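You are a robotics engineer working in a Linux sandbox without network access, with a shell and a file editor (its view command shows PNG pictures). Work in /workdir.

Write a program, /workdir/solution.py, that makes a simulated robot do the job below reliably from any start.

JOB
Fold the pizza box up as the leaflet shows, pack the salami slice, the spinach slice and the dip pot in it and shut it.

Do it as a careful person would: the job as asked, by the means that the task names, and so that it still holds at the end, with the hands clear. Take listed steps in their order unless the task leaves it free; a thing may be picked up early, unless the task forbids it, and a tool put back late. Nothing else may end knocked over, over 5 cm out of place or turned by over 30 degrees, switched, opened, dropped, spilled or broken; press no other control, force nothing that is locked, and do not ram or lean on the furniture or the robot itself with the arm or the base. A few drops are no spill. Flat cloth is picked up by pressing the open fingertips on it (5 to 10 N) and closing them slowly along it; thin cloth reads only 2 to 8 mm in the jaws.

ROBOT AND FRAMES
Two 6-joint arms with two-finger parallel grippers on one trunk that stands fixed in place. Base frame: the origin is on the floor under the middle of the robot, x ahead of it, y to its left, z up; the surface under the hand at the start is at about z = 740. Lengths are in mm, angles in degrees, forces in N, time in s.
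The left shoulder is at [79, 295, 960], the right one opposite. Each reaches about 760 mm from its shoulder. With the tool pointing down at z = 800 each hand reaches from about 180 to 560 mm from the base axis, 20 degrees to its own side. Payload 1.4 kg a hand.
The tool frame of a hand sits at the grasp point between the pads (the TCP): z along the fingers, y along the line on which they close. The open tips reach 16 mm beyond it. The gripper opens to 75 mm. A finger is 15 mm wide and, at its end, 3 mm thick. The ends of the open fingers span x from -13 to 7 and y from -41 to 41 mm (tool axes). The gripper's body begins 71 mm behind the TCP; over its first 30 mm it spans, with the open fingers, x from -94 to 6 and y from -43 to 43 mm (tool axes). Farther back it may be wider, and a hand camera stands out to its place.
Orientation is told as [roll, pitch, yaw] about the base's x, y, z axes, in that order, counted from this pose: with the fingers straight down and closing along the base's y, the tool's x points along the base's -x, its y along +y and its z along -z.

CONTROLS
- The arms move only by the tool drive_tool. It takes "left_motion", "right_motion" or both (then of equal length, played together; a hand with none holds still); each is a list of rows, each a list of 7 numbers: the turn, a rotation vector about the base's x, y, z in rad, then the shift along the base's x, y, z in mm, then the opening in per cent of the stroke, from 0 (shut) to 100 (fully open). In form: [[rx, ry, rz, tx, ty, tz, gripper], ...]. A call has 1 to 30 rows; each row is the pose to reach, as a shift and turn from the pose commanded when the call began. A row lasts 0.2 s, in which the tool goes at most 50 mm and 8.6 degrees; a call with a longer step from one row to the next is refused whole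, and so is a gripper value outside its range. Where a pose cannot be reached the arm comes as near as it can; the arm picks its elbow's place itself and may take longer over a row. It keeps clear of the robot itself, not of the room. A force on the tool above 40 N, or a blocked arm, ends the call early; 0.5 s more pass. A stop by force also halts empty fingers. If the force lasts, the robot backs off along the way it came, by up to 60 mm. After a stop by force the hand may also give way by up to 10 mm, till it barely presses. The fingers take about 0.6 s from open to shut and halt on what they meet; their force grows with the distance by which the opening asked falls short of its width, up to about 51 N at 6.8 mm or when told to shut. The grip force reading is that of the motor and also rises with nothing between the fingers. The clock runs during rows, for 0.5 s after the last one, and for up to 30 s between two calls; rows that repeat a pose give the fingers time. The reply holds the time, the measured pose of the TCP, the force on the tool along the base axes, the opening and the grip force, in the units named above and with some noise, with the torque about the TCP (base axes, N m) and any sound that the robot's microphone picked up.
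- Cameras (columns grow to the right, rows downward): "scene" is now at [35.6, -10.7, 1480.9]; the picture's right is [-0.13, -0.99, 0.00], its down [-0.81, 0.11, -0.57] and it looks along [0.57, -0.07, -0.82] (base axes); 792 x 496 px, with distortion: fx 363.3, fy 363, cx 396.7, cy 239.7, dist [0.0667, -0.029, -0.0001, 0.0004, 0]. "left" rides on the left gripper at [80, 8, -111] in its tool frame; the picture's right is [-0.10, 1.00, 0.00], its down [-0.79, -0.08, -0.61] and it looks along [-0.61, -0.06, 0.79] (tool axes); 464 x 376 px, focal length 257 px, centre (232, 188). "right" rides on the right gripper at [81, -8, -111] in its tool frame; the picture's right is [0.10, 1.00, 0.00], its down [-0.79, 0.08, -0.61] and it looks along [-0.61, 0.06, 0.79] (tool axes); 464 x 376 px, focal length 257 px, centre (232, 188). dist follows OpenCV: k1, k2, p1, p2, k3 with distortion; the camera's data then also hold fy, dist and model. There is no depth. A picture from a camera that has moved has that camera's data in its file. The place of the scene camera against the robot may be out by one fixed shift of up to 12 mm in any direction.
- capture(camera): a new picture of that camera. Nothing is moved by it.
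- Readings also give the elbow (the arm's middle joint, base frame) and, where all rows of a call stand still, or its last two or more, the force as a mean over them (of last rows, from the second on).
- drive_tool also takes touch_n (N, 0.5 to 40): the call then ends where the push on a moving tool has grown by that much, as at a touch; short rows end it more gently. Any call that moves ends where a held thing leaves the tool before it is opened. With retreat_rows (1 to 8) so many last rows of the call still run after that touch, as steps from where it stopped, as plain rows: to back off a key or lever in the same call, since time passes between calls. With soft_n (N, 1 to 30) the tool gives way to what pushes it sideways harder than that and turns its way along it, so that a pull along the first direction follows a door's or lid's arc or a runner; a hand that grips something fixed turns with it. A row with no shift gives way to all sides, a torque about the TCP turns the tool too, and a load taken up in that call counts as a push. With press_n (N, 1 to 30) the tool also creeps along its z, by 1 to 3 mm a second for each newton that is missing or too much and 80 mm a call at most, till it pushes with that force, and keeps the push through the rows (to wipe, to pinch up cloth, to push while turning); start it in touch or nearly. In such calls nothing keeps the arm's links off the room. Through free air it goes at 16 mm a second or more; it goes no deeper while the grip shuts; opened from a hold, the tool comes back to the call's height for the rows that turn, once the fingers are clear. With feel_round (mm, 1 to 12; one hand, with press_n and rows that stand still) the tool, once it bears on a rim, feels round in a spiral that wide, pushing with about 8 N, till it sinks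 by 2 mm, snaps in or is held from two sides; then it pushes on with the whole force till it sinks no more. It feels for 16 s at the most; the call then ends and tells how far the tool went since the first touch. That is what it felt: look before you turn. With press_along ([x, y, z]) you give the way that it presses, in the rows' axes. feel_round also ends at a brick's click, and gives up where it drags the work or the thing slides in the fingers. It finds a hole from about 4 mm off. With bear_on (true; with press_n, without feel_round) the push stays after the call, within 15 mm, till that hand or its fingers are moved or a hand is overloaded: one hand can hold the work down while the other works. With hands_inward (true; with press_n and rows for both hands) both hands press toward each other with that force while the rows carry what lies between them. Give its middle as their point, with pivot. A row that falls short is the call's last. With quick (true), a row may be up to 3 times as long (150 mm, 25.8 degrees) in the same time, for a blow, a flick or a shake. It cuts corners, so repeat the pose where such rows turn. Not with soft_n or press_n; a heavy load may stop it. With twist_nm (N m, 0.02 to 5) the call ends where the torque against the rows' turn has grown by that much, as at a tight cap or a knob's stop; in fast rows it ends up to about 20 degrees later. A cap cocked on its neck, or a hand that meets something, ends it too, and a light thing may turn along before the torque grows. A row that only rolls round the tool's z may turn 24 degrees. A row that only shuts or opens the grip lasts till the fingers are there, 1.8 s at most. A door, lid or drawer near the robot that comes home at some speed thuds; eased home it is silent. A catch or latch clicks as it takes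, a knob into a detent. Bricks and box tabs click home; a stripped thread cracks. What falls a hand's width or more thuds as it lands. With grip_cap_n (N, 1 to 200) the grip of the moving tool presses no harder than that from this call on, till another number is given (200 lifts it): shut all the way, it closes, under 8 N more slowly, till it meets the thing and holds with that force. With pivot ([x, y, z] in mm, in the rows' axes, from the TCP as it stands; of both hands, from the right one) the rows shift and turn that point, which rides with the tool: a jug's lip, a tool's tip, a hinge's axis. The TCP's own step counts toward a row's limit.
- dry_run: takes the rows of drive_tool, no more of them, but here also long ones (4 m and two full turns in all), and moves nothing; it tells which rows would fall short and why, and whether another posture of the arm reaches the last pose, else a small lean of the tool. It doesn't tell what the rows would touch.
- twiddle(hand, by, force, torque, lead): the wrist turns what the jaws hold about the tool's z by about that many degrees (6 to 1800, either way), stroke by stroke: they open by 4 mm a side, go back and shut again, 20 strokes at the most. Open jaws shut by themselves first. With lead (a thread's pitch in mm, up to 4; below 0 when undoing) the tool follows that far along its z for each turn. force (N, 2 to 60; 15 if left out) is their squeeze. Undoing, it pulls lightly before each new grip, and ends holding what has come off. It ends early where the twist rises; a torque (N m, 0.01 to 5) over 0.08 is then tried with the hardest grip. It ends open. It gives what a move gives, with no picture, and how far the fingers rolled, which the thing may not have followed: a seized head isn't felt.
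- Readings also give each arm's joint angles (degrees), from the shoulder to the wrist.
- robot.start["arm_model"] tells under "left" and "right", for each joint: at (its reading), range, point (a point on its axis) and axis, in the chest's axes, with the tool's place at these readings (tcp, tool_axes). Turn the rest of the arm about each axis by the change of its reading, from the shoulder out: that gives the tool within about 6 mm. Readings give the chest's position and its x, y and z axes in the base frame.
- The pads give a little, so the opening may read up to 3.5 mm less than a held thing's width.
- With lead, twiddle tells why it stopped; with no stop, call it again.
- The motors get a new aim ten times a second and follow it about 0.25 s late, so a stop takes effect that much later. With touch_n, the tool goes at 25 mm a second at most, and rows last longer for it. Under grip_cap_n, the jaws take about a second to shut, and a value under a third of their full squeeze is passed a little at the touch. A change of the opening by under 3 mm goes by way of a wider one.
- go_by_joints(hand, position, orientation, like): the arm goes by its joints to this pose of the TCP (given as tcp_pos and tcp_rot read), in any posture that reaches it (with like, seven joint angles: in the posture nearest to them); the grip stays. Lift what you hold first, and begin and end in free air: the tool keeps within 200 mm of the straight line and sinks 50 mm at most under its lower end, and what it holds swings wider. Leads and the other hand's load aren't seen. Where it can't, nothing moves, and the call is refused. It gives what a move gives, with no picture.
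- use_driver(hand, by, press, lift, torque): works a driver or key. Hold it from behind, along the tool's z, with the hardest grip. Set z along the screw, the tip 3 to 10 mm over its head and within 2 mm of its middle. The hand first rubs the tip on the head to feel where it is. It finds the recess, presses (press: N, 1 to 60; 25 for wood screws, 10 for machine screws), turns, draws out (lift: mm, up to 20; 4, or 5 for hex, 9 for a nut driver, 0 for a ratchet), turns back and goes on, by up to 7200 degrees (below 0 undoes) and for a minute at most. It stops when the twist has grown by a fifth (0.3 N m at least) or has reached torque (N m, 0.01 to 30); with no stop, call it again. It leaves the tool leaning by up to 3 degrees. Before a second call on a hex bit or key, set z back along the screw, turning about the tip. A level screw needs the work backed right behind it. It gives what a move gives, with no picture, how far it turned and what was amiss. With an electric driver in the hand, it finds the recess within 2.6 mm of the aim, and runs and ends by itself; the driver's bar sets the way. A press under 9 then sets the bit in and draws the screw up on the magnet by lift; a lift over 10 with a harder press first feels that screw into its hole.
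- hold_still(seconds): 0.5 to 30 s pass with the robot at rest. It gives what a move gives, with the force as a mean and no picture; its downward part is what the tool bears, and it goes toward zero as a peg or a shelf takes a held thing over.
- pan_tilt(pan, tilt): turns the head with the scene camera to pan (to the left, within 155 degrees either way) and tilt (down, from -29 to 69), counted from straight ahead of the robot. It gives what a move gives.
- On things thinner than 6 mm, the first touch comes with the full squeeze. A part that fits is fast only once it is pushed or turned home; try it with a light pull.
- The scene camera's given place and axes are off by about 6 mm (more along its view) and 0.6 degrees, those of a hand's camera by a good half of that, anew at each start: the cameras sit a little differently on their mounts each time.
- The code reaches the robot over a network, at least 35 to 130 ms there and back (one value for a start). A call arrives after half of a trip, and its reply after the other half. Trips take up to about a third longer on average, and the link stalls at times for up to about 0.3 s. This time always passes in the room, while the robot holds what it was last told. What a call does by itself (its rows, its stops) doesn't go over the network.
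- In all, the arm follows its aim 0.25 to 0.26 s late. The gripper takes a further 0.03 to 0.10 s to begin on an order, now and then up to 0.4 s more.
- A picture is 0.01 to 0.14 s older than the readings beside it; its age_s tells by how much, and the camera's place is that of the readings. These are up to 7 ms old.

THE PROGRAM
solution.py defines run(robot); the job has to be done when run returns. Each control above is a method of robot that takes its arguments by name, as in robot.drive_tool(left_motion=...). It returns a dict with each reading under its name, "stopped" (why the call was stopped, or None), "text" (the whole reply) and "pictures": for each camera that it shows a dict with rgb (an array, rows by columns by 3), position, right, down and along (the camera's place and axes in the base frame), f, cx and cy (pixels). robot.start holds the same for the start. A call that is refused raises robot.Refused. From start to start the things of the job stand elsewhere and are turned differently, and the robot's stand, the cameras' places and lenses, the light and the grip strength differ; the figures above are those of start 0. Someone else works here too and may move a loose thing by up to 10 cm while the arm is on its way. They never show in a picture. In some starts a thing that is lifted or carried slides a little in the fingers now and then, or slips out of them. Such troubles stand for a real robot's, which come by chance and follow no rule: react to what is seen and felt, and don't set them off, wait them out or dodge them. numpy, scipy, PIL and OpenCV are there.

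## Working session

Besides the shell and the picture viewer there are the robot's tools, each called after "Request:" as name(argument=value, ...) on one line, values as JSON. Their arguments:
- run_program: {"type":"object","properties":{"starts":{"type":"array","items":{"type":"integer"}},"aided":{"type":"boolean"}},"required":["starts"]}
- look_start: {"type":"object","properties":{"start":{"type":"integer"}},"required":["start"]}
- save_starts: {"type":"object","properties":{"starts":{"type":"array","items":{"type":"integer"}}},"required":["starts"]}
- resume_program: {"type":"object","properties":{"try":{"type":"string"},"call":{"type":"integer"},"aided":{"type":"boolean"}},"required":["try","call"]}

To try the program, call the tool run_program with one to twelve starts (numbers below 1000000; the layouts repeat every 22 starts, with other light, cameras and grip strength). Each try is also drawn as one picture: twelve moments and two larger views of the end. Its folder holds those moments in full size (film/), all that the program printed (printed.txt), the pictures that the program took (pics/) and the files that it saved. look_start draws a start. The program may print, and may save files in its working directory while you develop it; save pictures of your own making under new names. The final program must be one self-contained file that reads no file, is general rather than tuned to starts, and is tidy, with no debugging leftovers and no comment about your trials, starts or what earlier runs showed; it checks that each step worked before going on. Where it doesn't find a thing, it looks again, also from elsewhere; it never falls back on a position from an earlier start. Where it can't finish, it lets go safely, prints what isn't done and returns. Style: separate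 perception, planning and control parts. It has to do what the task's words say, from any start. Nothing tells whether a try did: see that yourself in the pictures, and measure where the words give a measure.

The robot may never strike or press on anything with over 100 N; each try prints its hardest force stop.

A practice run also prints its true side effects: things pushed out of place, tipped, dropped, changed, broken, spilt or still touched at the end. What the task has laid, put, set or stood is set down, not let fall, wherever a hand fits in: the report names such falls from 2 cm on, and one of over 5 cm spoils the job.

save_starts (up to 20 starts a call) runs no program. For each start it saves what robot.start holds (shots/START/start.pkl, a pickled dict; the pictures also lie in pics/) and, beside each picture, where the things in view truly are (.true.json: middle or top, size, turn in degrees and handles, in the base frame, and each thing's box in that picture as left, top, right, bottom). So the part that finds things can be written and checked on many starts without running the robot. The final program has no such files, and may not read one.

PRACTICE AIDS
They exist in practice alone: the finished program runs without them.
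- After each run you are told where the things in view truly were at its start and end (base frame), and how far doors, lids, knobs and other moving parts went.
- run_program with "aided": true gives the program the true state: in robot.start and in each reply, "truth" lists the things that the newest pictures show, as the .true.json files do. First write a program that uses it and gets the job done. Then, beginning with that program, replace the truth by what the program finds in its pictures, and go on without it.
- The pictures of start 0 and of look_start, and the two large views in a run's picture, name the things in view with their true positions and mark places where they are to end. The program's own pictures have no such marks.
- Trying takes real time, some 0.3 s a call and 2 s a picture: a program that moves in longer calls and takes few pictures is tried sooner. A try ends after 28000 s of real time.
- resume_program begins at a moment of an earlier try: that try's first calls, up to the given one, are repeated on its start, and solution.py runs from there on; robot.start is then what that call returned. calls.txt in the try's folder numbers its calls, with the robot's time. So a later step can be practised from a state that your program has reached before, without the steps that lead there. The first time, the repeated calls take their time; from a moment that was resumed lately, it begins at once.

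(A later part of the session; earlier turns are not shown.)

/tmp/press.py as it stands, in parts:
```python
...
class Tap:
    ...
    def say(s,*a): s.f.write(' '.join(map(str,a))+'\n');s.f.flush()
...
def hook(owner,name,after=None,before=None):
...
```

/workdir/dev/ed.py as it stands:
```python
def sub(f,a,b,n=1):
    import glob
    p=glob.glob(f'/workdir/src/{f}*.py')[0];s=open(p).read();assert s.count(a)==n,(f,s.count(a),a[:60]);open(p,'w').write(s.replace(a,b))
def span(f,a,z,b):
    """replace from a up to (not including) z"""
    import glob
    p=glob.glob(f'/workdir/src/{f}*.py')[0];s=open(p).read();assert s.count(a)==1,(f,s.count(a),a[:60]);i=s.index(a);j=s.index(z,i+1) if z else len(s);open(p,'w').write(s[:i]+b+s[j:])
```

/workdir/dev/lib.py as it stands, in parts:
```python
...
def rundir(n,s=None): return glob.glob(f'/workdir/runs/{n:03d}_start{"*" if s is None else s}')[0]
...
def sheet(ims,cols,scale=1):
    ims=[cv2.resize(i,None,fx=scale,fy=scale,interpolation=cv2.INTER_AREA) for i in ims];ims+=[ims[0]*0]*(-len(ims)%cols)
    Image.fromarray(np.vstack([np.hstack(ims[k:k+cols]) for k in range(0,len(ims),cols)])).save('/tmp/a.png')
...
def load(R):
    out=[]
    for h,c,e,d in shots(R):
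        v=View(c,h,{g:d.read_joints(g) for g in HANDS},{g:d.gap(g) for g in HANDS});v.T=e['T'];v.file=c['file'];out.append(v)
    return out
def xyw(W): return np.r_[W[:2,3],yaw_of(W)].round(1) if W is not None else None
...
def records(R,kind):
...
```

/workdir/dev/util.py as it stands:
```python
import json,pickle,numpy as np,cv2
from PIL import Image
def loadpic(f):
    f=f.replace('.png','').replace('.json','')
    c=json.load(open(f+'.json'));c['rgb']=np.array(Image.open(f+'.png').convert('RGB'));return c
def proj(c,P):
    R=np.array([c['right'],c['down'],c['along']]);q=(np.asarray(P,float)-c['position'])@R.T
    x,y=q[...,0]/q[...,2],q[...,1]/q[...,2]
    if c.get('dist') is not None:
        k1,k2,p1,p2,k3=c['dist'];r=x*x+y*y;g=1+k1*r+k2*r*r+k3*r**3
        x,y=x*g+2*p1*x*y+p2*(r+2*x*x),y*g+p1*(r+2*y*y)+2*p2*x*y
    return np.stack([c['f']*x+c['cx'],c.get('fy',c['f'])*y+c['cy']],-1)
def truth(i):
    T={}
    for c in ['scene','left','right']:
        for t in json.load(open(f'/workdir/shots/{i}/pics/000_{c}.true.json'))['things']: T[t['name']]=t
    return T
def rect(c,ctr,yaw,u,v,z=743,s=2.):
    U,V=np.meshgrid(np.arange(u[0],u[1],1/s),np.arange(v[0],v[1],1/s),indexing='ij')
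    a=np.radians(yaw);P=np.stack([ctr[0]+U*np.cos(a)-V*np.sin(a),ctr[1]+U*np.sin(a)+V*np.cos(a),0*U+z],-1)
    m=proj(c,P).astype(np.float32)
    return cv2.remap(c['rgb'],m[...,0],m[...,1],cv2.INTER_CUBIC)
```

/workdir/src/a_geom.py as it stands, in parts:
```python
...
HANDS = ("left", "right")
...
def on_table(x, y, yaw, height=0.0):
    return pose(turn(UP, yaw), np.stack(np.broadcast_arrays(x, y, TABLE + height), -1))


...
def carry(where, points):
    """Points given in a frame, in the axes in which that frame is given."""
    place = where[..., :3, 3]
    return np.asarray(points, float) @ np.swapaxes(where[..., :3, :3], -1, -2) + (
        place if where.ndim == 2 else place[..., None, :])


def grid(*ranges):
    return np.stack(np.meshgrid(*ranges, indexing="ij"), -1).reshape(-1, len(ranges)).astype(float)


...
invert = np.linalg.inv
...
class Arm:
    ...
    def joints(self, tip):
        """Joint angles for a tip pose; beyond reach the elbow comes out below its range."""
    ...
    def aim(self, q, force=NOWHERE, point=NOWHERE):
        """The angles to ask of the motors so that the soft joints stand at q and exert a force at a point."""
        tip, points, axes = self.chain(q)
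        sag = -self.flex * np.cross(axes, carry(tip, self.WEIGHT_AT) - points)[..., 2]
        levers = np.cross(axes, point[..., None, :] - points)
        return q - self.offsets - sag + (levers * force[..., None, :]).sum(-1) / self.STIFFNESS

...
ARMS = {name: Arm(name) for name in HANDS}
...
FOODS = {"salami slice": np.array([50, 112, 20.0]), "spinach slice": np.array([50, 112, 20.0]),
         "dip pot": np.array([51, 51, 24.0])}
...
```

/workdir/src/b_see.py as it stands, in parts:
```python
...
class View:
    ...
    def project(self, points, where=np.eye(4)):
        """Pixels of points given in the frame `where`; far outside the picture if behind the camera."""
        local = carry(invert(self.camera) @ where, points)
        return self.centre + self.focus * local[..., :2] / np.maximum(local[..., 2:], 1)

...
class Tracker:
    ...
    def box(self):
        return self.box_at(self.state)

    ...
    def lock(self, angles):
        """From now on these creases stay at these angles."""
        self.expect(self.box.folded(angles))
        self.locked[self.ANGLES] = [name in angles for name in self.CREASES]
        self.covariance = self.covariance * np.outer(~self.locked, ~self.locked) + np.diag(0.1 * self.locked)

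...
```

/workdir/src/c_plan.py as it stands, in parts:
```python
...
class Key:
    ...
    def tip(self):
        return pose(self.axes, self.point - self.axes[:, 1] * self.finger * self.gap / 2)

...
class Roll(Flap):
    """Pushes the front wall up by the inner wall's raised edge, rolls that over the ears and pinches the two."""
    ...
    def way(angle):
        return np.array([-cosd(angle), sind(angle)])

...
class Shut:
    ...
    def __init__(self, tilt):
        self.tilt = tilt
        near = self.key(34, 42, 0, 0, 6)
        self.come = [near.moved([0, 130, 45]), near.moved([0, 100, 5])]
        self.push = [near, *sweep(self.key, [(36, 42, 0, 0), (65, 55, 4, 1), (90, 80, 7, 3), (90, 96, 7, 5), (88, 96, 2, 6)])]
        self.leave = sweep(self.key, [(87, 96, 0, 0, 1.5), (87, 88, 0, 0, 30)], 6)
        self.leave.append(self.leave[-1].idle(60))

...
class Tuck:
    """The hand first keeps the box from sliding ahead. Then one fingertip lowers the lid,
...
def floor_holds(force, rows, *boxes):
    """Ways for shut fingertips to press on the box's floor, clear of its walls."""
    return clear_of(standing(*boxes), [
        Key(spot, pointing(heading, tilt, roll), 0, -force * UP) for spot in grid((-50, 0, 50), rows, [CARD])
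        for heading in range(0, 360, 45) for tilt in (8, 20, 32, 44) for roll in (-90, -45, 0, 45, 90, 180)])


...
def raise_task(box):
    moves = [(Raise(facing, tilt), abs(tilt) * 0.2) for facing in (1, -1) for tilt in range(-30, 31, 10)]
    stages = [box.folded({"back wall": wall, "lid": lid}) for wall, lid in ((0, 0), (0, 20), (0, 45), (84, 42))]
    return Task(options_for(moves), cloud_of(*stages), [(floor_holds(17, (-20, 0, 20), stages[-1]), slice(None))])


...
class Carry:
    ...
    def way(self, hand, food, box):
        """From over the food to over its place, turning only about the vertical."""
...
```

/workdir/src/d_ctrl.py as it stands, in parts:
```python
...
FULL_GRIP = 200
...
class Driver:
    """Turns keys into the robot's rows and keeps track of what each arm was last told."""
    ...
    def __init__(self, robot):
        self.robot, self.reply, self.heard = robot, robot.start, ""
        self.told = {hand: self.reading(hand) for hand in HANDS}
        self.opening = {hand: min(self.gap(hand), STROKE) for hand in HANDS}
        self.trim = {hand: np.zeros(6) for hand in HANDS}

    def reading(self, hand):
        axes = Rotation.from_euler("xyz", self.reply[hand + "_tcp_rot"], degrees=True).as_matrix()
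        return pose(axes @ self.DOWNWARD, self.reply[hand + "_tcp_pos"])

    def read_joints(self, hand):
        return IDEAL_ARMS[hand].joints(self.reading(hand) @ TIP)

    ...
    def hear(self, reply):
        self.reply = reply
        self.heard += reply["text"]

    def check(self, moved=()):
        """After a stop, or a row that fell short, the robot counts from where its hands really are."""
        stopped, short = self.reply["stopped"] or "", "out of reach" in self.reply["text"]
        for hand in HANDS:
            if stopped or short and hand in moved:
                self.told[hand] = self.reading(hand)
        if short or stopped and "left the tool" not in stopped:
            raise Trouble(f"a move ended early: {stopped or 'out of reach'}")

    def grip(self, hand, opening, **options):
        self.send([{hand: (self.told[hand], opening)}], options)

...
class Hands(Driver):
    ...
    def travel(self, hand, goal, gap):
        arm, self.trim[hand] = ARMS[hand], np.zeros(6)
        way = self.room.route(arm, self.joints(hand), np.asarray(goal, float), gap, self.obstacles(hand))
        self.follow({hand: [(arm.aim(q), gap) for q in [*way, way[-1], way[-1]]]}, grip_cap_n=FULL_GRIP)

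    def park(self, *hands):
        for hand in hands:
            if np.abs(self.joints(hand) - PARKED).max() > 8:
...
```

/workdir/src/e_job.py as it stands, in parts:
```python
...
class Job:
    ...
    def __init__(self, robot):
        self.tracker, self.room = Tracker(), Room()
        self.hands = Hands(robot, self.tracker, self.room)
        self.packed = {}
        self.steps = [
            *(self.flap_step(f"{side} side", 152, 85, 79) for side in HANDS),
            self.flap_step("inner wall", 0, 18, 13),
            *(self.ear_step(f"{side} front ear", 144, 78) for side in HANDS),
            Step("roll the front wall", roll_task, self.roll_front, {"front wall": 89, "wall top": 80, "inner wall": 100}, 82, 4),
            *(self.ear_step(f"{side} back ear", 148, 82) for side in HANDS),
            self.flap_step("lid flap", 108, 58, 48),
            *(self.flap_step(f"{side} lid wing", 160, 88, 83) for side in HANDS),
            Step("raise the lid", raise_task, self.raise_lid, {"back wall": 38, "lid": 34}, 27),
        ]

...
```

```bash
cd /workdir/dev; ./lq
```

```text
/workdir/runs/079_start2
0 pb=330,57,9 lf=56 l=24 rlw=90 llw=92 bw=34 rbe=84 lbe=88 rs=89 ls=89 wt=79
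== 839 pack3 clock 1879
ST 5.8 410,20,30.0
SL left [-92.02357219   0.          31.49543085] 9 410,20,30.0
840 l g24/0 F-1,0,0 @-94,-4,103 lfe=90 iw=100 fw=90 rfe=90
R 841 l87/105~1 err -1,0,0.3
846 l g24/0 F0,0,0 @-89,-1,98 pb=407,14,29
M 851 l132/147~2 r264/289~2 err 1,1,0.6
A left 5.9 cost 4.0 8s
R 853 r13/17~0 err 1,1,0.6
R 861 l0/1~0 err 1,1,0.6
866 l g0/39 F3,0,4 @-2,116,39 r g0/39 F2,-3,0 @9,-99,34 pb=416,9,24 lbe=92 bw=91 l=62 rbe=91
867 l g0/39 F3,1,5 @-2,117,38 r g0/40 F0,1,-1 @13,-134,91 pb=416,8,24
868 r g75/0 F0,-1,1 @-55,-13,247 pb=416,7,24
870 r g75/0 F-1,0,0 @-19,-91,226 pb=416,6,23 bw=90 wt=78
M 871 r162/208~0 r139/152~0 err 1,1,0.5 l 62(62)
872 r g75/0 F1,1,1 @5,-88,150 pb=417,5,23 lbe=91
873 l g0/39 F2,0,4 @-2,117,38 r g48/0 F-3,-1,0 @6,-85,99 pb=418,3,24 lbe=90 l=72 rbe=90
874 r g48/0 F3,-1,2 @3,-83,105 pb=418,3,23 l=70 lf=55
876 r g48/0 F-1,1,0 @2,-83,104 pb=418,2,24
878 l g0/39 F2,3,7 @-1,118,38 r g34/2 F-5,-2,1 @1,-69,98 pb=418,0,24 l=78 lf=62
879 l g0/39 F1,2,4 @-1,117,38 r g34/1 F-5,-5,5 @1,-76,73 l=86 lf=40
880 l g0/39 F-1,3,4 @-2,118,37 r g59/0 F-8,-3,11 @6,-87,52 pb=419,0,24 iw=101 fw=91 l=85 lf=50
882 l g0/39 F0,1,-1 @1,143,100 pb=420,2,24 fw=90
883 r g59/0 F4,0,-2 @2,-88,97 pb=418,0,23 lbe=89 bw=86 iw=102 l=76 rbe=89
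885 r g74/0 F1,-1,0 @-46,-30,205 lbe=88 bw=51 l=52
887 r g74/0 F0,-1,0 @-131,60,170 rbe=86
M 890 r111/218~0 r224/250~0 r107/217~1 r223/250~0 r111/218~0 r224/250~0 r140/230~1 err 1,0,0.3 bw 50(51) l 53(52)
== 890 pack3 clock 2022
A left 6.2 cost 4.0 0s
R 892 r8/14~0 err 1,0,0.3
R 900 l4/22~0 err 1,0,0.3
906 l g0/39 F2,1,7 @-5,111,43 r g0/39 F-1,-1,-1 @5,-100,36 pb=425,-4,19 lbe=90 bw=90 wt=77 l=62 rbe=90
907 l g0/39 F1,2,6 @-5,112,43 r g0/39 F0,0,-1 @9,-141,93 pb=425,-5,19
910 r g74/0 F1,1,1 @-10,-95,227 pb=425,-6,19
M 911 r159/203~0 r155/165~0 err 1,1,0.1 l 62(62)
913 l g0/39 F2,2,7 @-6,112,43 r g48/0 F1,0,-1 @6,-88,97 l=74
914 r g48/0 F2,-1,-1 @2,-86,103 l=71
917 r g48/0 F0,0,0 @3,-86,103 pb=425,-7,19
918 l g0/39 F0,4,6 @-6,111,42 r g34/1 F0,-2,1 @2,-70,99 l=77 lf=64
919 l g0/39 F2,4,6 @-6,111,42 r g34/0 F-3,-6,8 @2,-77,73 l=86 lf=43
920 l g0/39 F1,2,6 @-6,112,42 r g59/0 F-6,-1,10 @7,-89,51 pb=426,-7,19 fw=91 lf=48
921 pb=426,-7,20
922 l g0/39 F1,-1,0 @0,141,95 bw=91 l=85
923 r g59/1 F-2,-1,-2 @2,-91,96 pb=425,-8,19 lbe=89 bw=86 fw=90 l=77 rbe=89 lf=47
925 r g74/0 F0,1,0 @-61,-44,194 pb=424,-9,19 lbe=88 bw=51 l=52
927 r g74/0 F1,1,2 @-128,44,171 rbe=86
M 928 r186/301~0 r233/258~1 err 1,-0,-0.0 bw 49(51) l 54(52)
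== 928 pack3 clock 2124
```

```bash
cd /workdir/dev; ./lq 74 | grep -E "^==|^M" | cut -c1-110 | head -16; ./lg 79 | grep -E "^87[2-8]"; sed -n 872,877p ../runs/079_start2/calls.txt | cut -c1-220
```

```text
== 496 fold the lid flap clock 1154
M 511 l142/142~1 r265/272~2 err 1,4,-0.0 iw 88(100) rfe 82(90)
M 530 l178/184~0 l129/136~3 err -1,3,0.1 iw 88(100) lf 15(12) rfe 82(90)
== 530 fold the lid flap clock 1235
M 548 l178/184~1 l124/133~1 err -1,3,0.0 iw 88(100) lf 21(20) rfe 82(90)
== 548 fold the lid flap clock 1265
M 566 l152/157~0 l110/123~1 err -1,3,-0.0 iw 88(100) lf 28(29) rfe 82(90)
== 566 fold the lid flap clock 1296
M 580 l157/161~0 l158/164~2 err -0,2,-0.1 iw 88(100) lf 55(56) rfe 82(90)
== 580 fold the left lid wing clock 1323
M 598 l260/270~0 l104/141~1 err -1,2,0.4 wt 85(79) iw 88(100) rfe 82(90) llw 6(4)
== 598 fold the left lid wing clock 1354
M 616 l260/268~0 l102/147~2 err -2,2,0.3 wt 85(79) iw 88(100) rfe 82(90) llw 11(10)
== 616 fold the left lid wing clock 1384
M 634 l233/240~0 l105/147~1 err -1,2,-0.4 iw 88(100) rfe 82(90) llw 23(22)
== 634 fold the left lid wing clock 1414
872 r g75/0 F1,1,1 @5,-88,150 pb=417,5,23 lbe=91
873 l g0/39 F2,0,4 @-2,117,38 r g48/0 F-3,-1,0 @6,-85,99 pb=418,3,24 lbe=90 l=72 rbe=90
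874 r g48/0 F3,-1,2 @3,-83,105 pb=418,3,23 l=70 lf=55
875 r g48/0 F1,0,0 @3,-83,104
876 r g48/0 F-1,1,0 @2,-83,104 pb=418,2,24
877 r g48/0 F-1,1,0 @1,-83,104
878 l g0/39 F2,3,7 @-1,118,38 r g34/2 F-5,-2,1 @1,-69,98 pb=418,0,24 l=78 lf=62
872 1951.3 s drive_tool
873 1954.8 s drive_tool
874 1955.6 s drive_tool
875 1956.4 s drive_tool
876 1957.2 s drive_tool
877 1958.0 s drive_tool
```

```bash
cd /workdir/dev; cat > /tmp/t.py <<'E'
from lib import *
R=rundir(79);L={e['n']:e for e in pickle.load(open(R+'/log.pkl','rb'))}
for n,t,views,a in records(R,'follow'):
    if n>880: break
print(n,xyw(t.box.where))
for k in (872,873,874,877):
    d=Driver.__new__(Driver);d.reply=L[k]['o'];print(k,d.joints('right'),(invert(t.box.where)@d.tip('right'))[:3,2:].T.ravel())
for f in (1,-1):
  for ti in (20,30):
    key=Tuck(f,ti,48).catch[-1];q=ARMS['right'].joints(t.box.where@key.tip());print(f,ti,q,key.tip()[:3,3])
E
./py /tmp/t.py
```

```text
888 [416.6   6.9  23.5]
872 [23.82 22.33 99.41 29.14 74.81  7.56] [  0.48   0.26  -0.84   4.37 -89.81 150.38]
873 [ 25.48  26.39 105.7   18.4   78.58   7.62] [  0.49   0.21  -0.85   6.07 -88.8   98.77]
874 [ 25.06  24.98 106.73  18.49  77.19   8.97] [  0.49   0.23  -0.84   1.84 -86.84 104.56]
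877 [ 24.74  24.95 106.89  18.41  76.77   8.98] [  0.49   0.23  -0.84   1.4  -88.04 104.41]
1 20 [24.46 31.43 92.85 35.55 75.15  6.62] [  0.   -86.95 110.33]
1 30 [ 24.81  23.68 107.56  18.31  76.7    9.43] [  0.   -86.95 110.33]
-1 20 [ 24.37  55.22  51.94  94.21  74.49 175.19] [  0.   -86.95 110.33]
-1 30 [ 24.52  76.5   10.38 124.74  75.48 172.65] [  0.   -86.95 110.33]
```

```bash
cd /workdir/dev; cat > /tmp/e.py <<'E'
from ed import *
sub('d','''        self.trim = {hand: np.zeros(6) for hand in HANDS}
''','''        self.trim, self.adrift = {hand: np.zeros(6) for hand in HANDS}, set()
''')
sub('d','''        """After a stop, or a row that fell short, the robot counts from where its hands really are."""''',
'''        """After a stop, or a row that fell short, the robot counts from about where its hands really are."""''')
sub('d','''                self.told[hand] = self.reading(hand)
        if short''','''                self.told[hand] = self.reading(hand)
                self.adrift.add(hand)
        if short''')
sub('d','''    def grip(self, hand''','''    def anchor(self, hand):
        """In free air, tells the robot the very pose from which a hand's next rows count."""
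        turned = Rotation.from_matrix(self.told[hand][:3, :3] @ self.DOWNWARD).as_euler("xyz", degrees=True)
        with contextlib.suppress(self.robot.Refused):
            self.hear(self.robot.go_by_joints(hand=hand, position=self.told[hand][:3, 3].tolist(), orientation=turned.tolist(),
                                              like=list(self.reply[hand + "_joint angles"])))
            self.adrift.discard(hand)

    def grip(self, hand''')
sub('d','''way[-1], way[-1]]]}, grip_cap_n=FULL_GRIP)
''','''way[-1], way[-1]]]}, grip_cap_n=FULL_GRIP)
        if hand in self.adrift:
            self.anchor(hand)
''')
sub('c','[(36, 42, 0, 0), (65, 55, 4, 1), (90, 80, 7, 3), (90, 96, 7, 5), (88, 96, 2, 6)])]','''[(36, 42, 0, 0), (65, 48, 4, 1), (90, 56, 7, 1), (90, 76, 7, 4),
                                             (90, 96, 6, 8), (90, 96, 4, 14)])]''')
sub('e','''f"{side} lid wing", 160, 88, 83)''','''f"{side} lid wing", 122, 66, 58)''')
E
./py /tmp/e.py
cat > nopack.py <<'E'
def extra(t,job):
    job.packed={n:np.eye(4) for n in FOODS};job.tracker.lock(Roll.LATCHED)
E
cat > lock.py <<'E'
def extra(t,job):
    job.tracker.lock(Roll.LATCHED);h=job.hands;h.adrift|=set(HANDS);D={k:[] for k in HANDS}
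    hook(h,'anchor',lambda r,dt,k:t.say('ANCHOR',k,h.adrift,(h.reading(k)-h.told[k])[:3,3].round(1),[l for l in h.reply['text'].split('\n') if not l.startswith(('left','right','chest'))]))
    def tr(r,dt,k,*a):
        D[k].append(h.read_joints(k)-h.aim(k))
        if len(D[k])%15==0: t.say('RES',k,np.mean(D[k],0).round(2),np.std(D[k],0).round(2))
    hook(h,'travel',tr)
E
./mk from=74_2/580 x=lock max=1000
```

```text
(no output)
```

Request:
resume_program(try="074_start2", call=580, aided=true)

```text
start 2: the program ran to its end; ended at 1651 s after 161 calls; force stops 0; side effects: none; picture: runs/080_start2/film.png
truly, at the start (base frame, mm): pizza box middle [393.0, 113.0, 741.0], turned 47.0 degrees; salami slice middle [577.0, -106.0, 760.0], turned -117.0 degrees; pizza box inside top [391.0, 114.0, 743.0], turned 47.0 degrees; spinach slice middle [655.0, -151.0, 760.0], turned -123.0 degrees; dip pot middle [734.0, -191.0, 762.0], turned -110.0 degrees; pizza box left front ear middle [402.0, -56.0, 741.0], turned to -0.0 degrees (shut 90.0, open 0.0); pizza box left back ear middle [225.0, 111.0, 741.0], turned to 0.0 degrees (shut 90.0, open 0.0); pizza box left side middle [313.0, 28.0, 741.0], turned to 0.0 degrees (shut 90.0, open 0.0); pizza box back wall middle [304.0, 196.0, 741.0], turned to -0.0 degrees (shut 90.0, open 0.0); pizza box left lid wing middle [144.0, 200.0, 741.0], turned to 0.0 degrees (shut 90.0, open 0.0); pizza box inner wall middle [521.0, -8.0, 741.0], turned to 0.0 degrees (shut 90.0, open 0.0); pizza box wall top middle [501.0, 10.0, 741.0], turned to -0.0 degrees (shut 90.0, open 0.0); pizza box front wall middle [481.0, 30.0, 741.0], turned to -0.0 degrees (shut 90.0, open 0.0); pizza box lid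 middle [220.0, 275.0, 741.0], turned to 0.0 degrees (shut 90.0, open 0.0); pizza box right back ear middle [384.0, 280.0, 741.0], turned to 0.0 degrees (shut 90.0, open 0.0); pizza box right side middle [472.0, 197.0, 741.0], turned to 0.0 degrees (shut 90.0, open 0.0)
truly, at the end (base frame, mm): pizza box middle [487.0, 49.0, 742.0], turned 42.0 degrees; salami slice middle [577.0, -106.0, 760.0], turned -117.0 degrees; pizza box inside top [486.0, 51.0, 743.0], turned 42.0 degrees; spinach slice middle [655.0, -151.0, 760.0], turned -123.0 degrees; dip pot middle [734.0, -191.0, 762.0], turned -110.0 degrees; pizza box right lid wing middle [398.0, 292.0, 759.0], turned to 66.5 degrees (shut 90.0, open 0.0); pizza box lid flap middle [261.0, 304.0, 758.0], turned to 55.0 degrees (shut 90.0, open 0.0); pizza box lid middle [329.0, 227.0, 741.0], turned to 0.0 degrees (shut 90.0, open 0.0); pizza box left lid wing middle [256.0, 166.0, 759.0], turned to 63.2 degrees (shut 90.0, open 0.0); pizza box right back ear middle [471.0, 164.0, 767.0], turned to 83.2 degrees (shut 90.0, open 0.0); pizza box back wall middle [406.0, 140.0, 742.0], turned to -0.1 degrees (shut 90.0, open 0.0); pizza box left back ear middle [376.0, 77.0, 767.0], turned to 87.1 degrees (shut 90.0, open 0.0); pizza box leaflet middle [605.0, 340.0, 873.0], turned -40.0 degrees; pizza box right side middle [556.0, 110.0, 766.0], turned to 88.6 degrees (shut 90.0, open 0.0); pizza box left side middle [418.0, -12.0, 766.0], turned to 88.7 degrees (shut 90.0, open 0.0); pizza box wall top middle [549.0, -21.0, 791.0], turned to 79.0 degrees (shut 90.0, open 0.0)
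truly, parts that move: pizza box left front ear turns from 90 (shut) to 0 (open) degrees: -0 at the start, -0 to 89.8 on the way, 89.6 at the end; pizza box left back ear turns from 90 (shut) to 0 (open) degrees: 0 at the start, 0 to 87.8 on the way, 87.1 at the end; pizza box left side turns from 90 (shut) to 0 (open) degrees: 0 at the start, 0 to 88.8 on the way, 88.7 at the end; pizza box back wall turns from 90 (shut) to 0 (open) degrees: -0 at the start, -0.3 to -0 on the way, -0.1 at the end; pizza box left lid wing turns from 90 (shut) to 0 (open) degrees: 0 at the start, 0 to 119 on the way, 63.2 at the end; pizza box inner wall turns from 90 (shut) to 0 (open) degrees: 0 at the start, 0 to 100 on the way, 100 at the end; pizza box wall top turns from 90 (shut) to 0 (open) degrees: -0 at the start, -0 to 79.3 on the way, 79 at the end; pizza box front wall turns from 90 (shut) to 0 (open) degrees: -0 at the start, -0 to 89.5 on the way, 89.5 at the end
```

```bash
cd /workdir/dev; ./lq | grep -v "^R "
```

```text
/workdir/runs/080_start2
0 pb=410,22,21 lbe=87 rbe=83 lf=56 ls=89 rs=89 wt=79 lfe=90
== 580 fold the left lid wing clock 1323
A left 9.0 cost 7.7 0s
581 l g75/0 F1,-1,0 @-104,230,85 iw=100 fw=90 rfe=90
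ANCHOR left {'right'} [0.5 0.4 0.1] ['clock: 1328.0', 'stops so far: 2, the hardest at 40 N']
587 l g43/9 F-1,1,19 @-109,225,3 pb=409,22,21 lf=55
589 l g43/15 F-6,1,20 @-107,225,4 llw=4
590 l g43/13 F-5,0,19 @-107,225,6 llw=8
591 l g20/0 F-1,1,18 @-92,225,10 pb=408,21,21 llw=5
592 l g74/0 F0,-1,-1 @-109,229,85 pb=408,22,21
M 596 l260/271~0 l116/145~1 err -1,2,0.5 llw 7(5)
== 596 fold the left lid wing clock 1350
A left 7.3 cost 7.7 0s
603 l g45/6 F0,1,19 @-107,225,3 pb=406,22,22
604 l g44/12 F-4,0,19 @-106,225,3 llw=6
605 l g44/11 F-4,1,18 @-105,225,4 llw=8
606 l g44/11 F-4,1,19 @-105,225,6 llw=12
607 l g10/0 F1,2,15 @-86,224,7 pb=405,20,22 llw=10
M 612 l259/272~0 l116/146~2 err -1,3,0.6 llw 11(10)
== 612 fold the left lid wing clock 1379
A left 5.2 cost 7.7 0s
618 l g45/6 F0,0,18 @-106,225,3 pb=403,20,23
620 l g44/11 F-4,1,19 @-105,225,4 llw=13
621 l g44/10 F-5,2,19 @-104,225,5 llw=17
622 l g37/12 F-3,2,19 @-99,225,16 llw=53
623 l g75/0 F0,0,-1 @-104,228,87 llw=21
M 627 l227/237~0 l118/145~2 err -1,2,-0.1 llw 21(21)
== 627 fold the left lid wing clock 1406
ST 10.7 490,60,40.0
SL left [-92.00463796  40.          31.49575538] 9 490,60,40.0
632 l g2/51 F0,1,0 @-91,42,31 pb=402,19,23
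633 l g24/0 F0,2,-2 @-89,42,95 pb=489,58,40
ANCHOR right set() [-0.7 -1.  -0.2] ['clock: 1441.8', 'stops so far: 2, the hardest at 40 N']
M 639 l152/164~1 r223/227~5 err 1,1,0.1
A left 10.2 cost 1.2 14s
646 l g40/6 F0,-1,20 @-106,227,2 pb=487,56,40
647 l g39/12 F-4,1,21 @-104,227,2 llw=22
648 l g39/11 F-3,1,19 @-104,227,3 llw=25
649 l g39/10 F-4,2,19 @-103,227,4 llw=29
650 l g35/9 F2,-1,18 @-98,226,14 pb=487,57,40 llw=66
651 l g75/0 F-1,0,-1 @-105,227,84 pb=487,56,40 llw=29
RES left [ 0.02 -0.08  0.03 -0.06 -0.04  0.07] [0.18 0.26 0.4  0.3  0.26 0.17]
M 655 l180/200~0 l156/158~0 err -0,3,0.2 llw 29(29)
== 655 fold the left lid wing clock 1474
A left 8.3 cost 1.2 0s
660 l g41/3 F-2,1,20 @-78,227,15 llw=90
661 l g22/0 F-4,3,17 @-72,227,10 llw=119
662 llw=116
663 l g75/0 F0,0,-2 @-106,228,86 llw=64
M 667 l174/189~0 l149/150~1 err 1,2,-0.1 llw 64(64)
== 667 fold the right lid wing clock 1501
A left 8.7 cost 1.2 0s
673 l g44/5 F-1,0,17 @108,228,1 pb=488,56,40
675 l g44/12 F6,-1,17 @106,226,3 rlw=4
676 l g44/12 F4,-2,19 @106,227,4 rlw=8
677 l g0/39 F-3,-3,13 @84,227,3 pb=489,58,39 rlw=10
M 682 l140/150~1 l183/187~4 err 1,3,0.2 rlw 12(10)
== 682 fold the right lid wing clock 1531
A left 5.7 cost 1.2 0s
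688 l g42/8 F0,0,18 @107,227,1 pb=490,59,39
689 l g42/14 F4,-1,18 @105,227,1 rlw=11
690 l g42/13 F4,-1,18 @105,227,3 rlw=14
691 l g42/13 F4,-1,18 @104,227,4 rlw=18
692 l g37/7 F0,2,20 @101,228,15 pb=490,58,39 rlw=53
693 l g75/0 F1,1,0 @109,230,82 rlw=21
M 697 l149/154~0 l176/178~4 err 1,4,-0.0 rlw 22(21)
== 697 fold the right lid wing clock 1560
A left 5.2 cost 1.2 0s
704 l g37/9 F0,1,18 @108,228,1 pb=490,59,39 rlw=22
705 l g36/13 F3,1,20 @106,228,2 rlw=24
706 l g36/12 F4,-2,18 @105,228,3 rlw=26
707 l g36/10 F5,-1,19 @105,228,4 rlw=30
708 l g34/11 F1,1,18 @99,229,15 rlw=66
709 l g75/0 F0,0,-1 @107,230,82 rlw=30
M 713 l155/158~0 l186/190~5 err 1,3,-0.1 rlw 30(30)
== 713 fold the right lid wing clock 1591
A left 4.7 cost 1.2 0s
721 l g41/3 F4,1,14 @81,228,15 pb=490,57,39 llw=63 rlw=82
722 l g27/8 F5,-1,14 @94,225,15 pb=487,50,42 rlw=86
724 l g75/0 F0,0,-2 @129,228,84 pb=486,48,42 rlw=47
RES left [-0.02 -0.09  0.07 -0.04 -0.04 -0.  ] [0.18 0.23 0.35 0.3  0.26 0.2 ]
M 728 l171/174~0 l180/186~5 err 2,4,-0.1 rlw 47(47)
== 728 fold the right lid wing clock 1622
A left 12.9 cost 0.0 0s
735 l g39/2 F1,-1,20 @63,252,12 pb=487,49,42 rlw=114
736 l g30/0 F-1,0,19 @58,252,14 rlw=131
737 l g75/0 F3,-3,0 @109,253,86 rlw=66
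M 741 l152/154~0 l192/195~1 err 1,4,-0.3 rlw 67(66)
== 741 raise the lid clock 1651
ST 1.2 410,140,30.0
Traceback (most recent call last):
  File "solution.py", line 2201, in main
    try: job.run()
         ~~~~~~~^^
  File "solution.py", line 1798, in run
    self.fold(self.steps[0])
    ~~~~~~~~~^^^^^^^^^^^^^^^
  File "solution.py", line 1936, in fold
    self.persist(step.attempts, attempt)
    ~~~~~~~~~~~~^^^^^^^^^^^^^^^^^^^^^^^^
  File "solution.py", line 2171, in per
    return persist(n,att)
  File "solution.py", line 1818, in persist
    if attempt():
       ~~~~~~~^^
  File "solution.py", line 2169, in att
    try: return attempt()
                ~~~~~~~^^
  File "solution.py", line 1924, in attempt
    option = self.arrange(step.plan(self.box), [later_task(count) for count in range(1, min(3, len(self.steps)))])
  File "solution.py", line 2149, in g
    if after: after(r,time.process_time()-t0,*a)
              ~~~~~^^^^^^^^^^^^^^^^^^^^^^^^^^^^^
  File "solution.py", line 2191, in <lambda>
    hook(job,'arrange',lambda r,dt,*a:t.say('A',r.hand,'%.1f'%r.margin,'cost %.1f'%r.cost,'%.0fs'%dt))
                                                ^^^^^^
AttributeError: 'NoneType' object has no attribute 'hand'
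```

```bash
cd /workdir/dev; cat > /tmp/e.py <<'E'
from ed import *
sub('c','((0, 0), (0, 20), (0, 45), (84, 42))]','((0, 0), (0, 20), (0, 45), (88, 28))]')
sub('c','floor_holds(17, (-20, 0, 20), stages[-1])','floor_holds(17, (-40, -20, 0), stages[-1])')
E
./py /tmp/e.py
sed -i "s/hook(job,'arrange',lambda r,dt,\*a:t.say/hook(job,'arrange',lambda r,dt,*a:r and t.say/" job.py
./mk from=80_2/741 max=1000
```

```text
(no output)
```

Request:
resume_program(try="080_start2", call=741, aided=true)

```text
start 2: the program ran to its end; ended at 1913 s after 109 calls; force stops 0; side effects: none; picture: runs/081_start2/film.png
truly, at the start (base frame, mm): pizza box middle [393.0, 113.0, 741.0], turned 47.0 degrees; salami slice middle [577.0, -106.0, 760.0], turned -117.0 degrees; pizza box inside top [391.0, 114.0, 743.0], turned 47.0 degrees; spinach slice middle [655.0, -151.0, 760.0], turned -123.0 degrees; dip pot middle [734.0, -191.0, 762.0], turned -110.0 degrees; pizza box left front ear middle [402.0, -56.0, 741.0], turned to -0.0 degrees (shut 90.0, open 0.0); pizza box left back ear middle [225.0, 111.0, 741.0], turned to 0.0 degrees (shut 90.0, open 0.0); pizza box left side middle [313.0, 28.0, 741.0], turned to 0.0 degrees (shut 90.0, open 0.0); pizza box back wall middle [304.0, 196.0, 741.0], turned to -0.0 degrees (shut 90.0, open 0.0); pizza box left lid wing middle [144.0, 200.0, 741.0], turned to 0.0 degrees (shut 90.0, open 0.0); pizza box inner wall middle [521.0, -8.0, 741.0], turned to 0.0 degrees (shut 90.0, open 0.0); pizza box wall top middle [501.0, 10.0, 741.0], turned to -0.0 degrees (shut 90.0, open 0.0); pizza box front wall middle [481.0, 30.0, 741.0], turned to -0.0 degrees (shut 90.0, open 0.0); pizza box lid middle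 [220.0, 275.0, 741.0], turned to 0.0 degrees (shut 90.0, open 0.0); pizza box right back ear middle [384.0, 280.0, 741.0], turned to 0.0 degrees (shut 90.0, open 0.0); pizza box right side middle [472.0, 197.0, 741.0], turned to 0.0 degrees (shut 90.0, open 0.0)
truly, at the end (base frame, mm): pizza box middle [380.0, 7.0, 741.0], turned 10.0 degrees; salami slice middle [334.0, 35.0, 753.0], turned -83.0 degrees; pizza box inside top [380.0, 9.0, 743.0], turned 10.0 degrees; spinach slice middle [666.0, -159.0, 760.0], turned -121.0 degrees; dip pot middle [734.0, -191.0, 762.0], turned -110.0 degrees; pizza box lid flap middle [338.0, 250.0, 929.0], turned to 55.1 degrees (shut 90.0, open 0.0); pizza box left lid wing middle [254.0, 172.0, 851.0], turned to 63.2 degrees (shut 90.0, open 0.0); pizza box lid middle [346.0, 200.0, 838.0], turned to 21.8 degrees (shut 90.0, open 0.0); pizza box right lid wing middle [442.0, 205.0, 852.0], turned to 66.3 degrees (shut 90.0, open 0.0); pizza box wall top middle [396.0, -85.0, 791.0], turned to 78.9 degrees (shut 90.0, open 0.0); pizza box back wall middle [360.0, 123.0, 754.0], turned to 30.0 degrees (shut 90.0, open 0.0); pizza box left back ear middle [300.0, 89.0, 767.0], turned to 87.6 degrees (shut 90.0, open 0.0); pizza box front wall middle [397.0, -88.0, 766.0], turned to 89.5 degrees (shut 90.0, open 0.0); pizza box inner wall middle [396.0, -81.0, 768.0], turned to 100.1 degrees (shut 90.0, open 0.0); pizza box right back ear middle [427.0, 113.0, 767.0], turned to 83.9 degrees (shut 90.0, open 0.0); pizza box leaflet middle [605.0, 340.0, 873.0], turned -40.0 degrees
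truly, parts that move: pizza box left front ear turns from 90 (shut) to 0 (open) degrees: -0 at the start, -0 to 89.6 on the way, 89.6 at the end; pizza box left back ear turns from 90 (shut) to 0 (open) degrees: 0 at the start, 0 to 89.2 on the way, 87.6 at the end; pizza box left side turns from 90 (shut) to 0 (open) degrees: 0 at the start, 0 to 88.8 on the way, 88.7 at the end; pizza box back wall turns from 90 (shut) to 0 (open) degrees: -0 at the start, -0.3 to 85 on the way, 30 at the end; pizza box left lid wing turns from 90 (shut) to 0 (open) degrees: 0 at the start, 0 to 119 on the way, 63.2 at the end; pizza box inner wall turns from 90 (shut) to 0 (open) degrees: 0 at the start, 0 to 100.1 on the way, 100.1 at the end; pizza box wall top turns from 90 (shut) to 0 (open) degrees: -0 at the start, -0 to 79.2 on the way, 78.9 at the end; pizza box front wall turns from 90 (shut) to 0 (open) degrees: -0 at the start, -0 to 89.5 on the way, 89.5 at the end
Not done: pack the spinach slice, and what comes after it (the spinach slice is not where it was).
```

```bash
cd /workdir/dev; ./lq | grep -v "^R "
```

```text
/workdir/runs/081_start2
0 pb=487,49,42 rlw=66 lf=55 llw=63 rbe=83 lbe=87 rs=89 ls=89 wt=79
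== 741 raise the lid clock 1651
ST 9.1 370,20,10.0
SL left [-92.0845898   40.          31.49430371] 9 370,20,10.0
742 l g24/0 F0,1,0 @-91,43,103 lfe=90 iw=100 fw=90 rfe=90
747 l g2/51 F0,2,0 @-91,40,32 pb=487,50,42
748 l g24/0 F1,-1,-1 @-95,44,100 pb=376,17,11
M 753 l164/178~2 r184/226~5 err -1,1,0.1
A left 8.4 cost 2.0 7s
761 l g0/40 F-1,2,1 @-4,179,36 r g0/40 F0,-1,16 @49,-32,1 pb=380,7,10 bw=8 l=48
762 l g0/39 F0,2,0 @-3,165,12 r g0/39 F0,-1,17 @49,-32,1 l=46
763 l g0/40 F-3,3,2 @-6,99,61 r g0/39 F1,-5,17 @49,-29,2 lbe=89 bw=85 l=37 rbe=89
764 l g0/40 F-1,-2,0 @-7,283,123 r g0/39 F0,-1,17 @49,-32,1 bw=30 l=22 rbe=84
766 l g0/39 F0,0,-2 @-29,301,331 lbe=88
M 770 r126/152~0 r267/294~1 err -0,1,0.0 bw 29(30) l 23(22)
== 770 pack0 clock 1725
F 772 sal 1 573,-97,-27.2 err 7,-6,179.8
A right 8.9 cost 2.7 0s
F 774 sal 1 577,-108,-23.2 err -1,2,-176.2
M 793 r135/164~0 r101/142~0 err -1,3,0.0
F 795 sal 1 333,42,6.8 err 0,-7,179.8
== 795 pack1 clock 1782
F 797 spi 1 652,-140,145.6 err 8,-7,-1.4
A right 9.9 cost 5.3 0s
F 799 spi 1 649,-153,147.2 err 4,5,0.2
TROUBLE the box is not where it was
== 812 pack1 clock 1821
M 816 r160/214~0 r109/144~0 err -1,1,-0.0
F 818 spi 1 651,-154,148.0 err 0,4,-0.0
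A right 10.2 cost 6.4 0s
F 820 spi 1 None
TROUBLE the spinach slice is not where it was
== 821 pack1 clock 1843
F 823 spi 1 655,-142,148.0 err 3,-8,0.0
A right 9.6 cost 7.4 0s
F 825 spi 1 657,-144,147.2 err 1,-8,-0.8
TROUBLE the food is not in the jaws
== 833 pack1 clock 1865
F 835 spi 1 676,-154,146.4 err 6,-8,1.4
== 839 pack1 clock 1887
F 841 spi 1 671,-156,149.6 err -3,-5,0.6
A right 4.6 cost 17.9 0s
F 843 spi 1 None
TROUBLE the spinach slice is not where it was
== 844 pack1 clock 1899
F 846 spi 1 666,-165,149.6 err -3,5,0.6
A right 6.2 cost 11.5 0s
F 848 spi 1 None
TROUBLE the spinach slice is not where it was
PRINT Not done: pack the spinach slice, and what comes after it (the spinach slice is not where it was).
```

```bash
cd /workdir/dev; cat > /tmp/t.py <<'E'
from lib import *
ims=[]
def crop(v,name):
    T=v.T[name];W=on_table(*T['centre'][:2],T['yaw']-90,T['centre'][2]-740-FOODS[name][2]/2);s=FOODS[name]
    c=v.project(carry(W,[[0,0,10]]))[0];z=2.5;h=62
    M=np.array([[z,0,-z*(c[0]-h)],[0,z,-z*(c[1]-h)]]);w=int(2*h*z)
    im=cv2.warpAffine(np.clip(v.rgb*200,0,255).astype(np.uint8),M,(w,w),flags=cv2.INTER_CUBIC)
    for p in v.project(grid([-.5,.5],[-.5,.5],[0,1])*s,W): cv2.circle(im,tuple((M@[*p,1]).round().astype(int).tolist()),2,(0,255,255),-1)
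    return im
for r,ns in ((81,(772,774,795,797,799,820,825,843)),(74,None)):
  for n,t,views,a in records(rundir(r),'food'):
    if (ns and n in ns) or (not ns and a[0]=='dip pot'): ims.append(crop(views()[-1],a[0]))
sheet(ims[:12],4)
print(truth(2)['salami slice'],truth(2)['dip pot'])
E
./py /tmp/t.py
```

```text
{'name': 'salami slice', 'centre': [577.0, -106.0, 760.0], 'size': [112.0, 50.0, 20.0], 'yaw': -117.0, 'tilt': 0, 'foot_top_z': [750.0, 770.0], 'box': [220, 197, 291, 248]} {'name': 'dip pot', 'centre': [734.0, -191.0, 762.0], 'size': [51.0, 51.0, 24.0], 'yaw': -110.0, 'tilt': 0, 'foot_top_z': [750.0, 774.0]}
```

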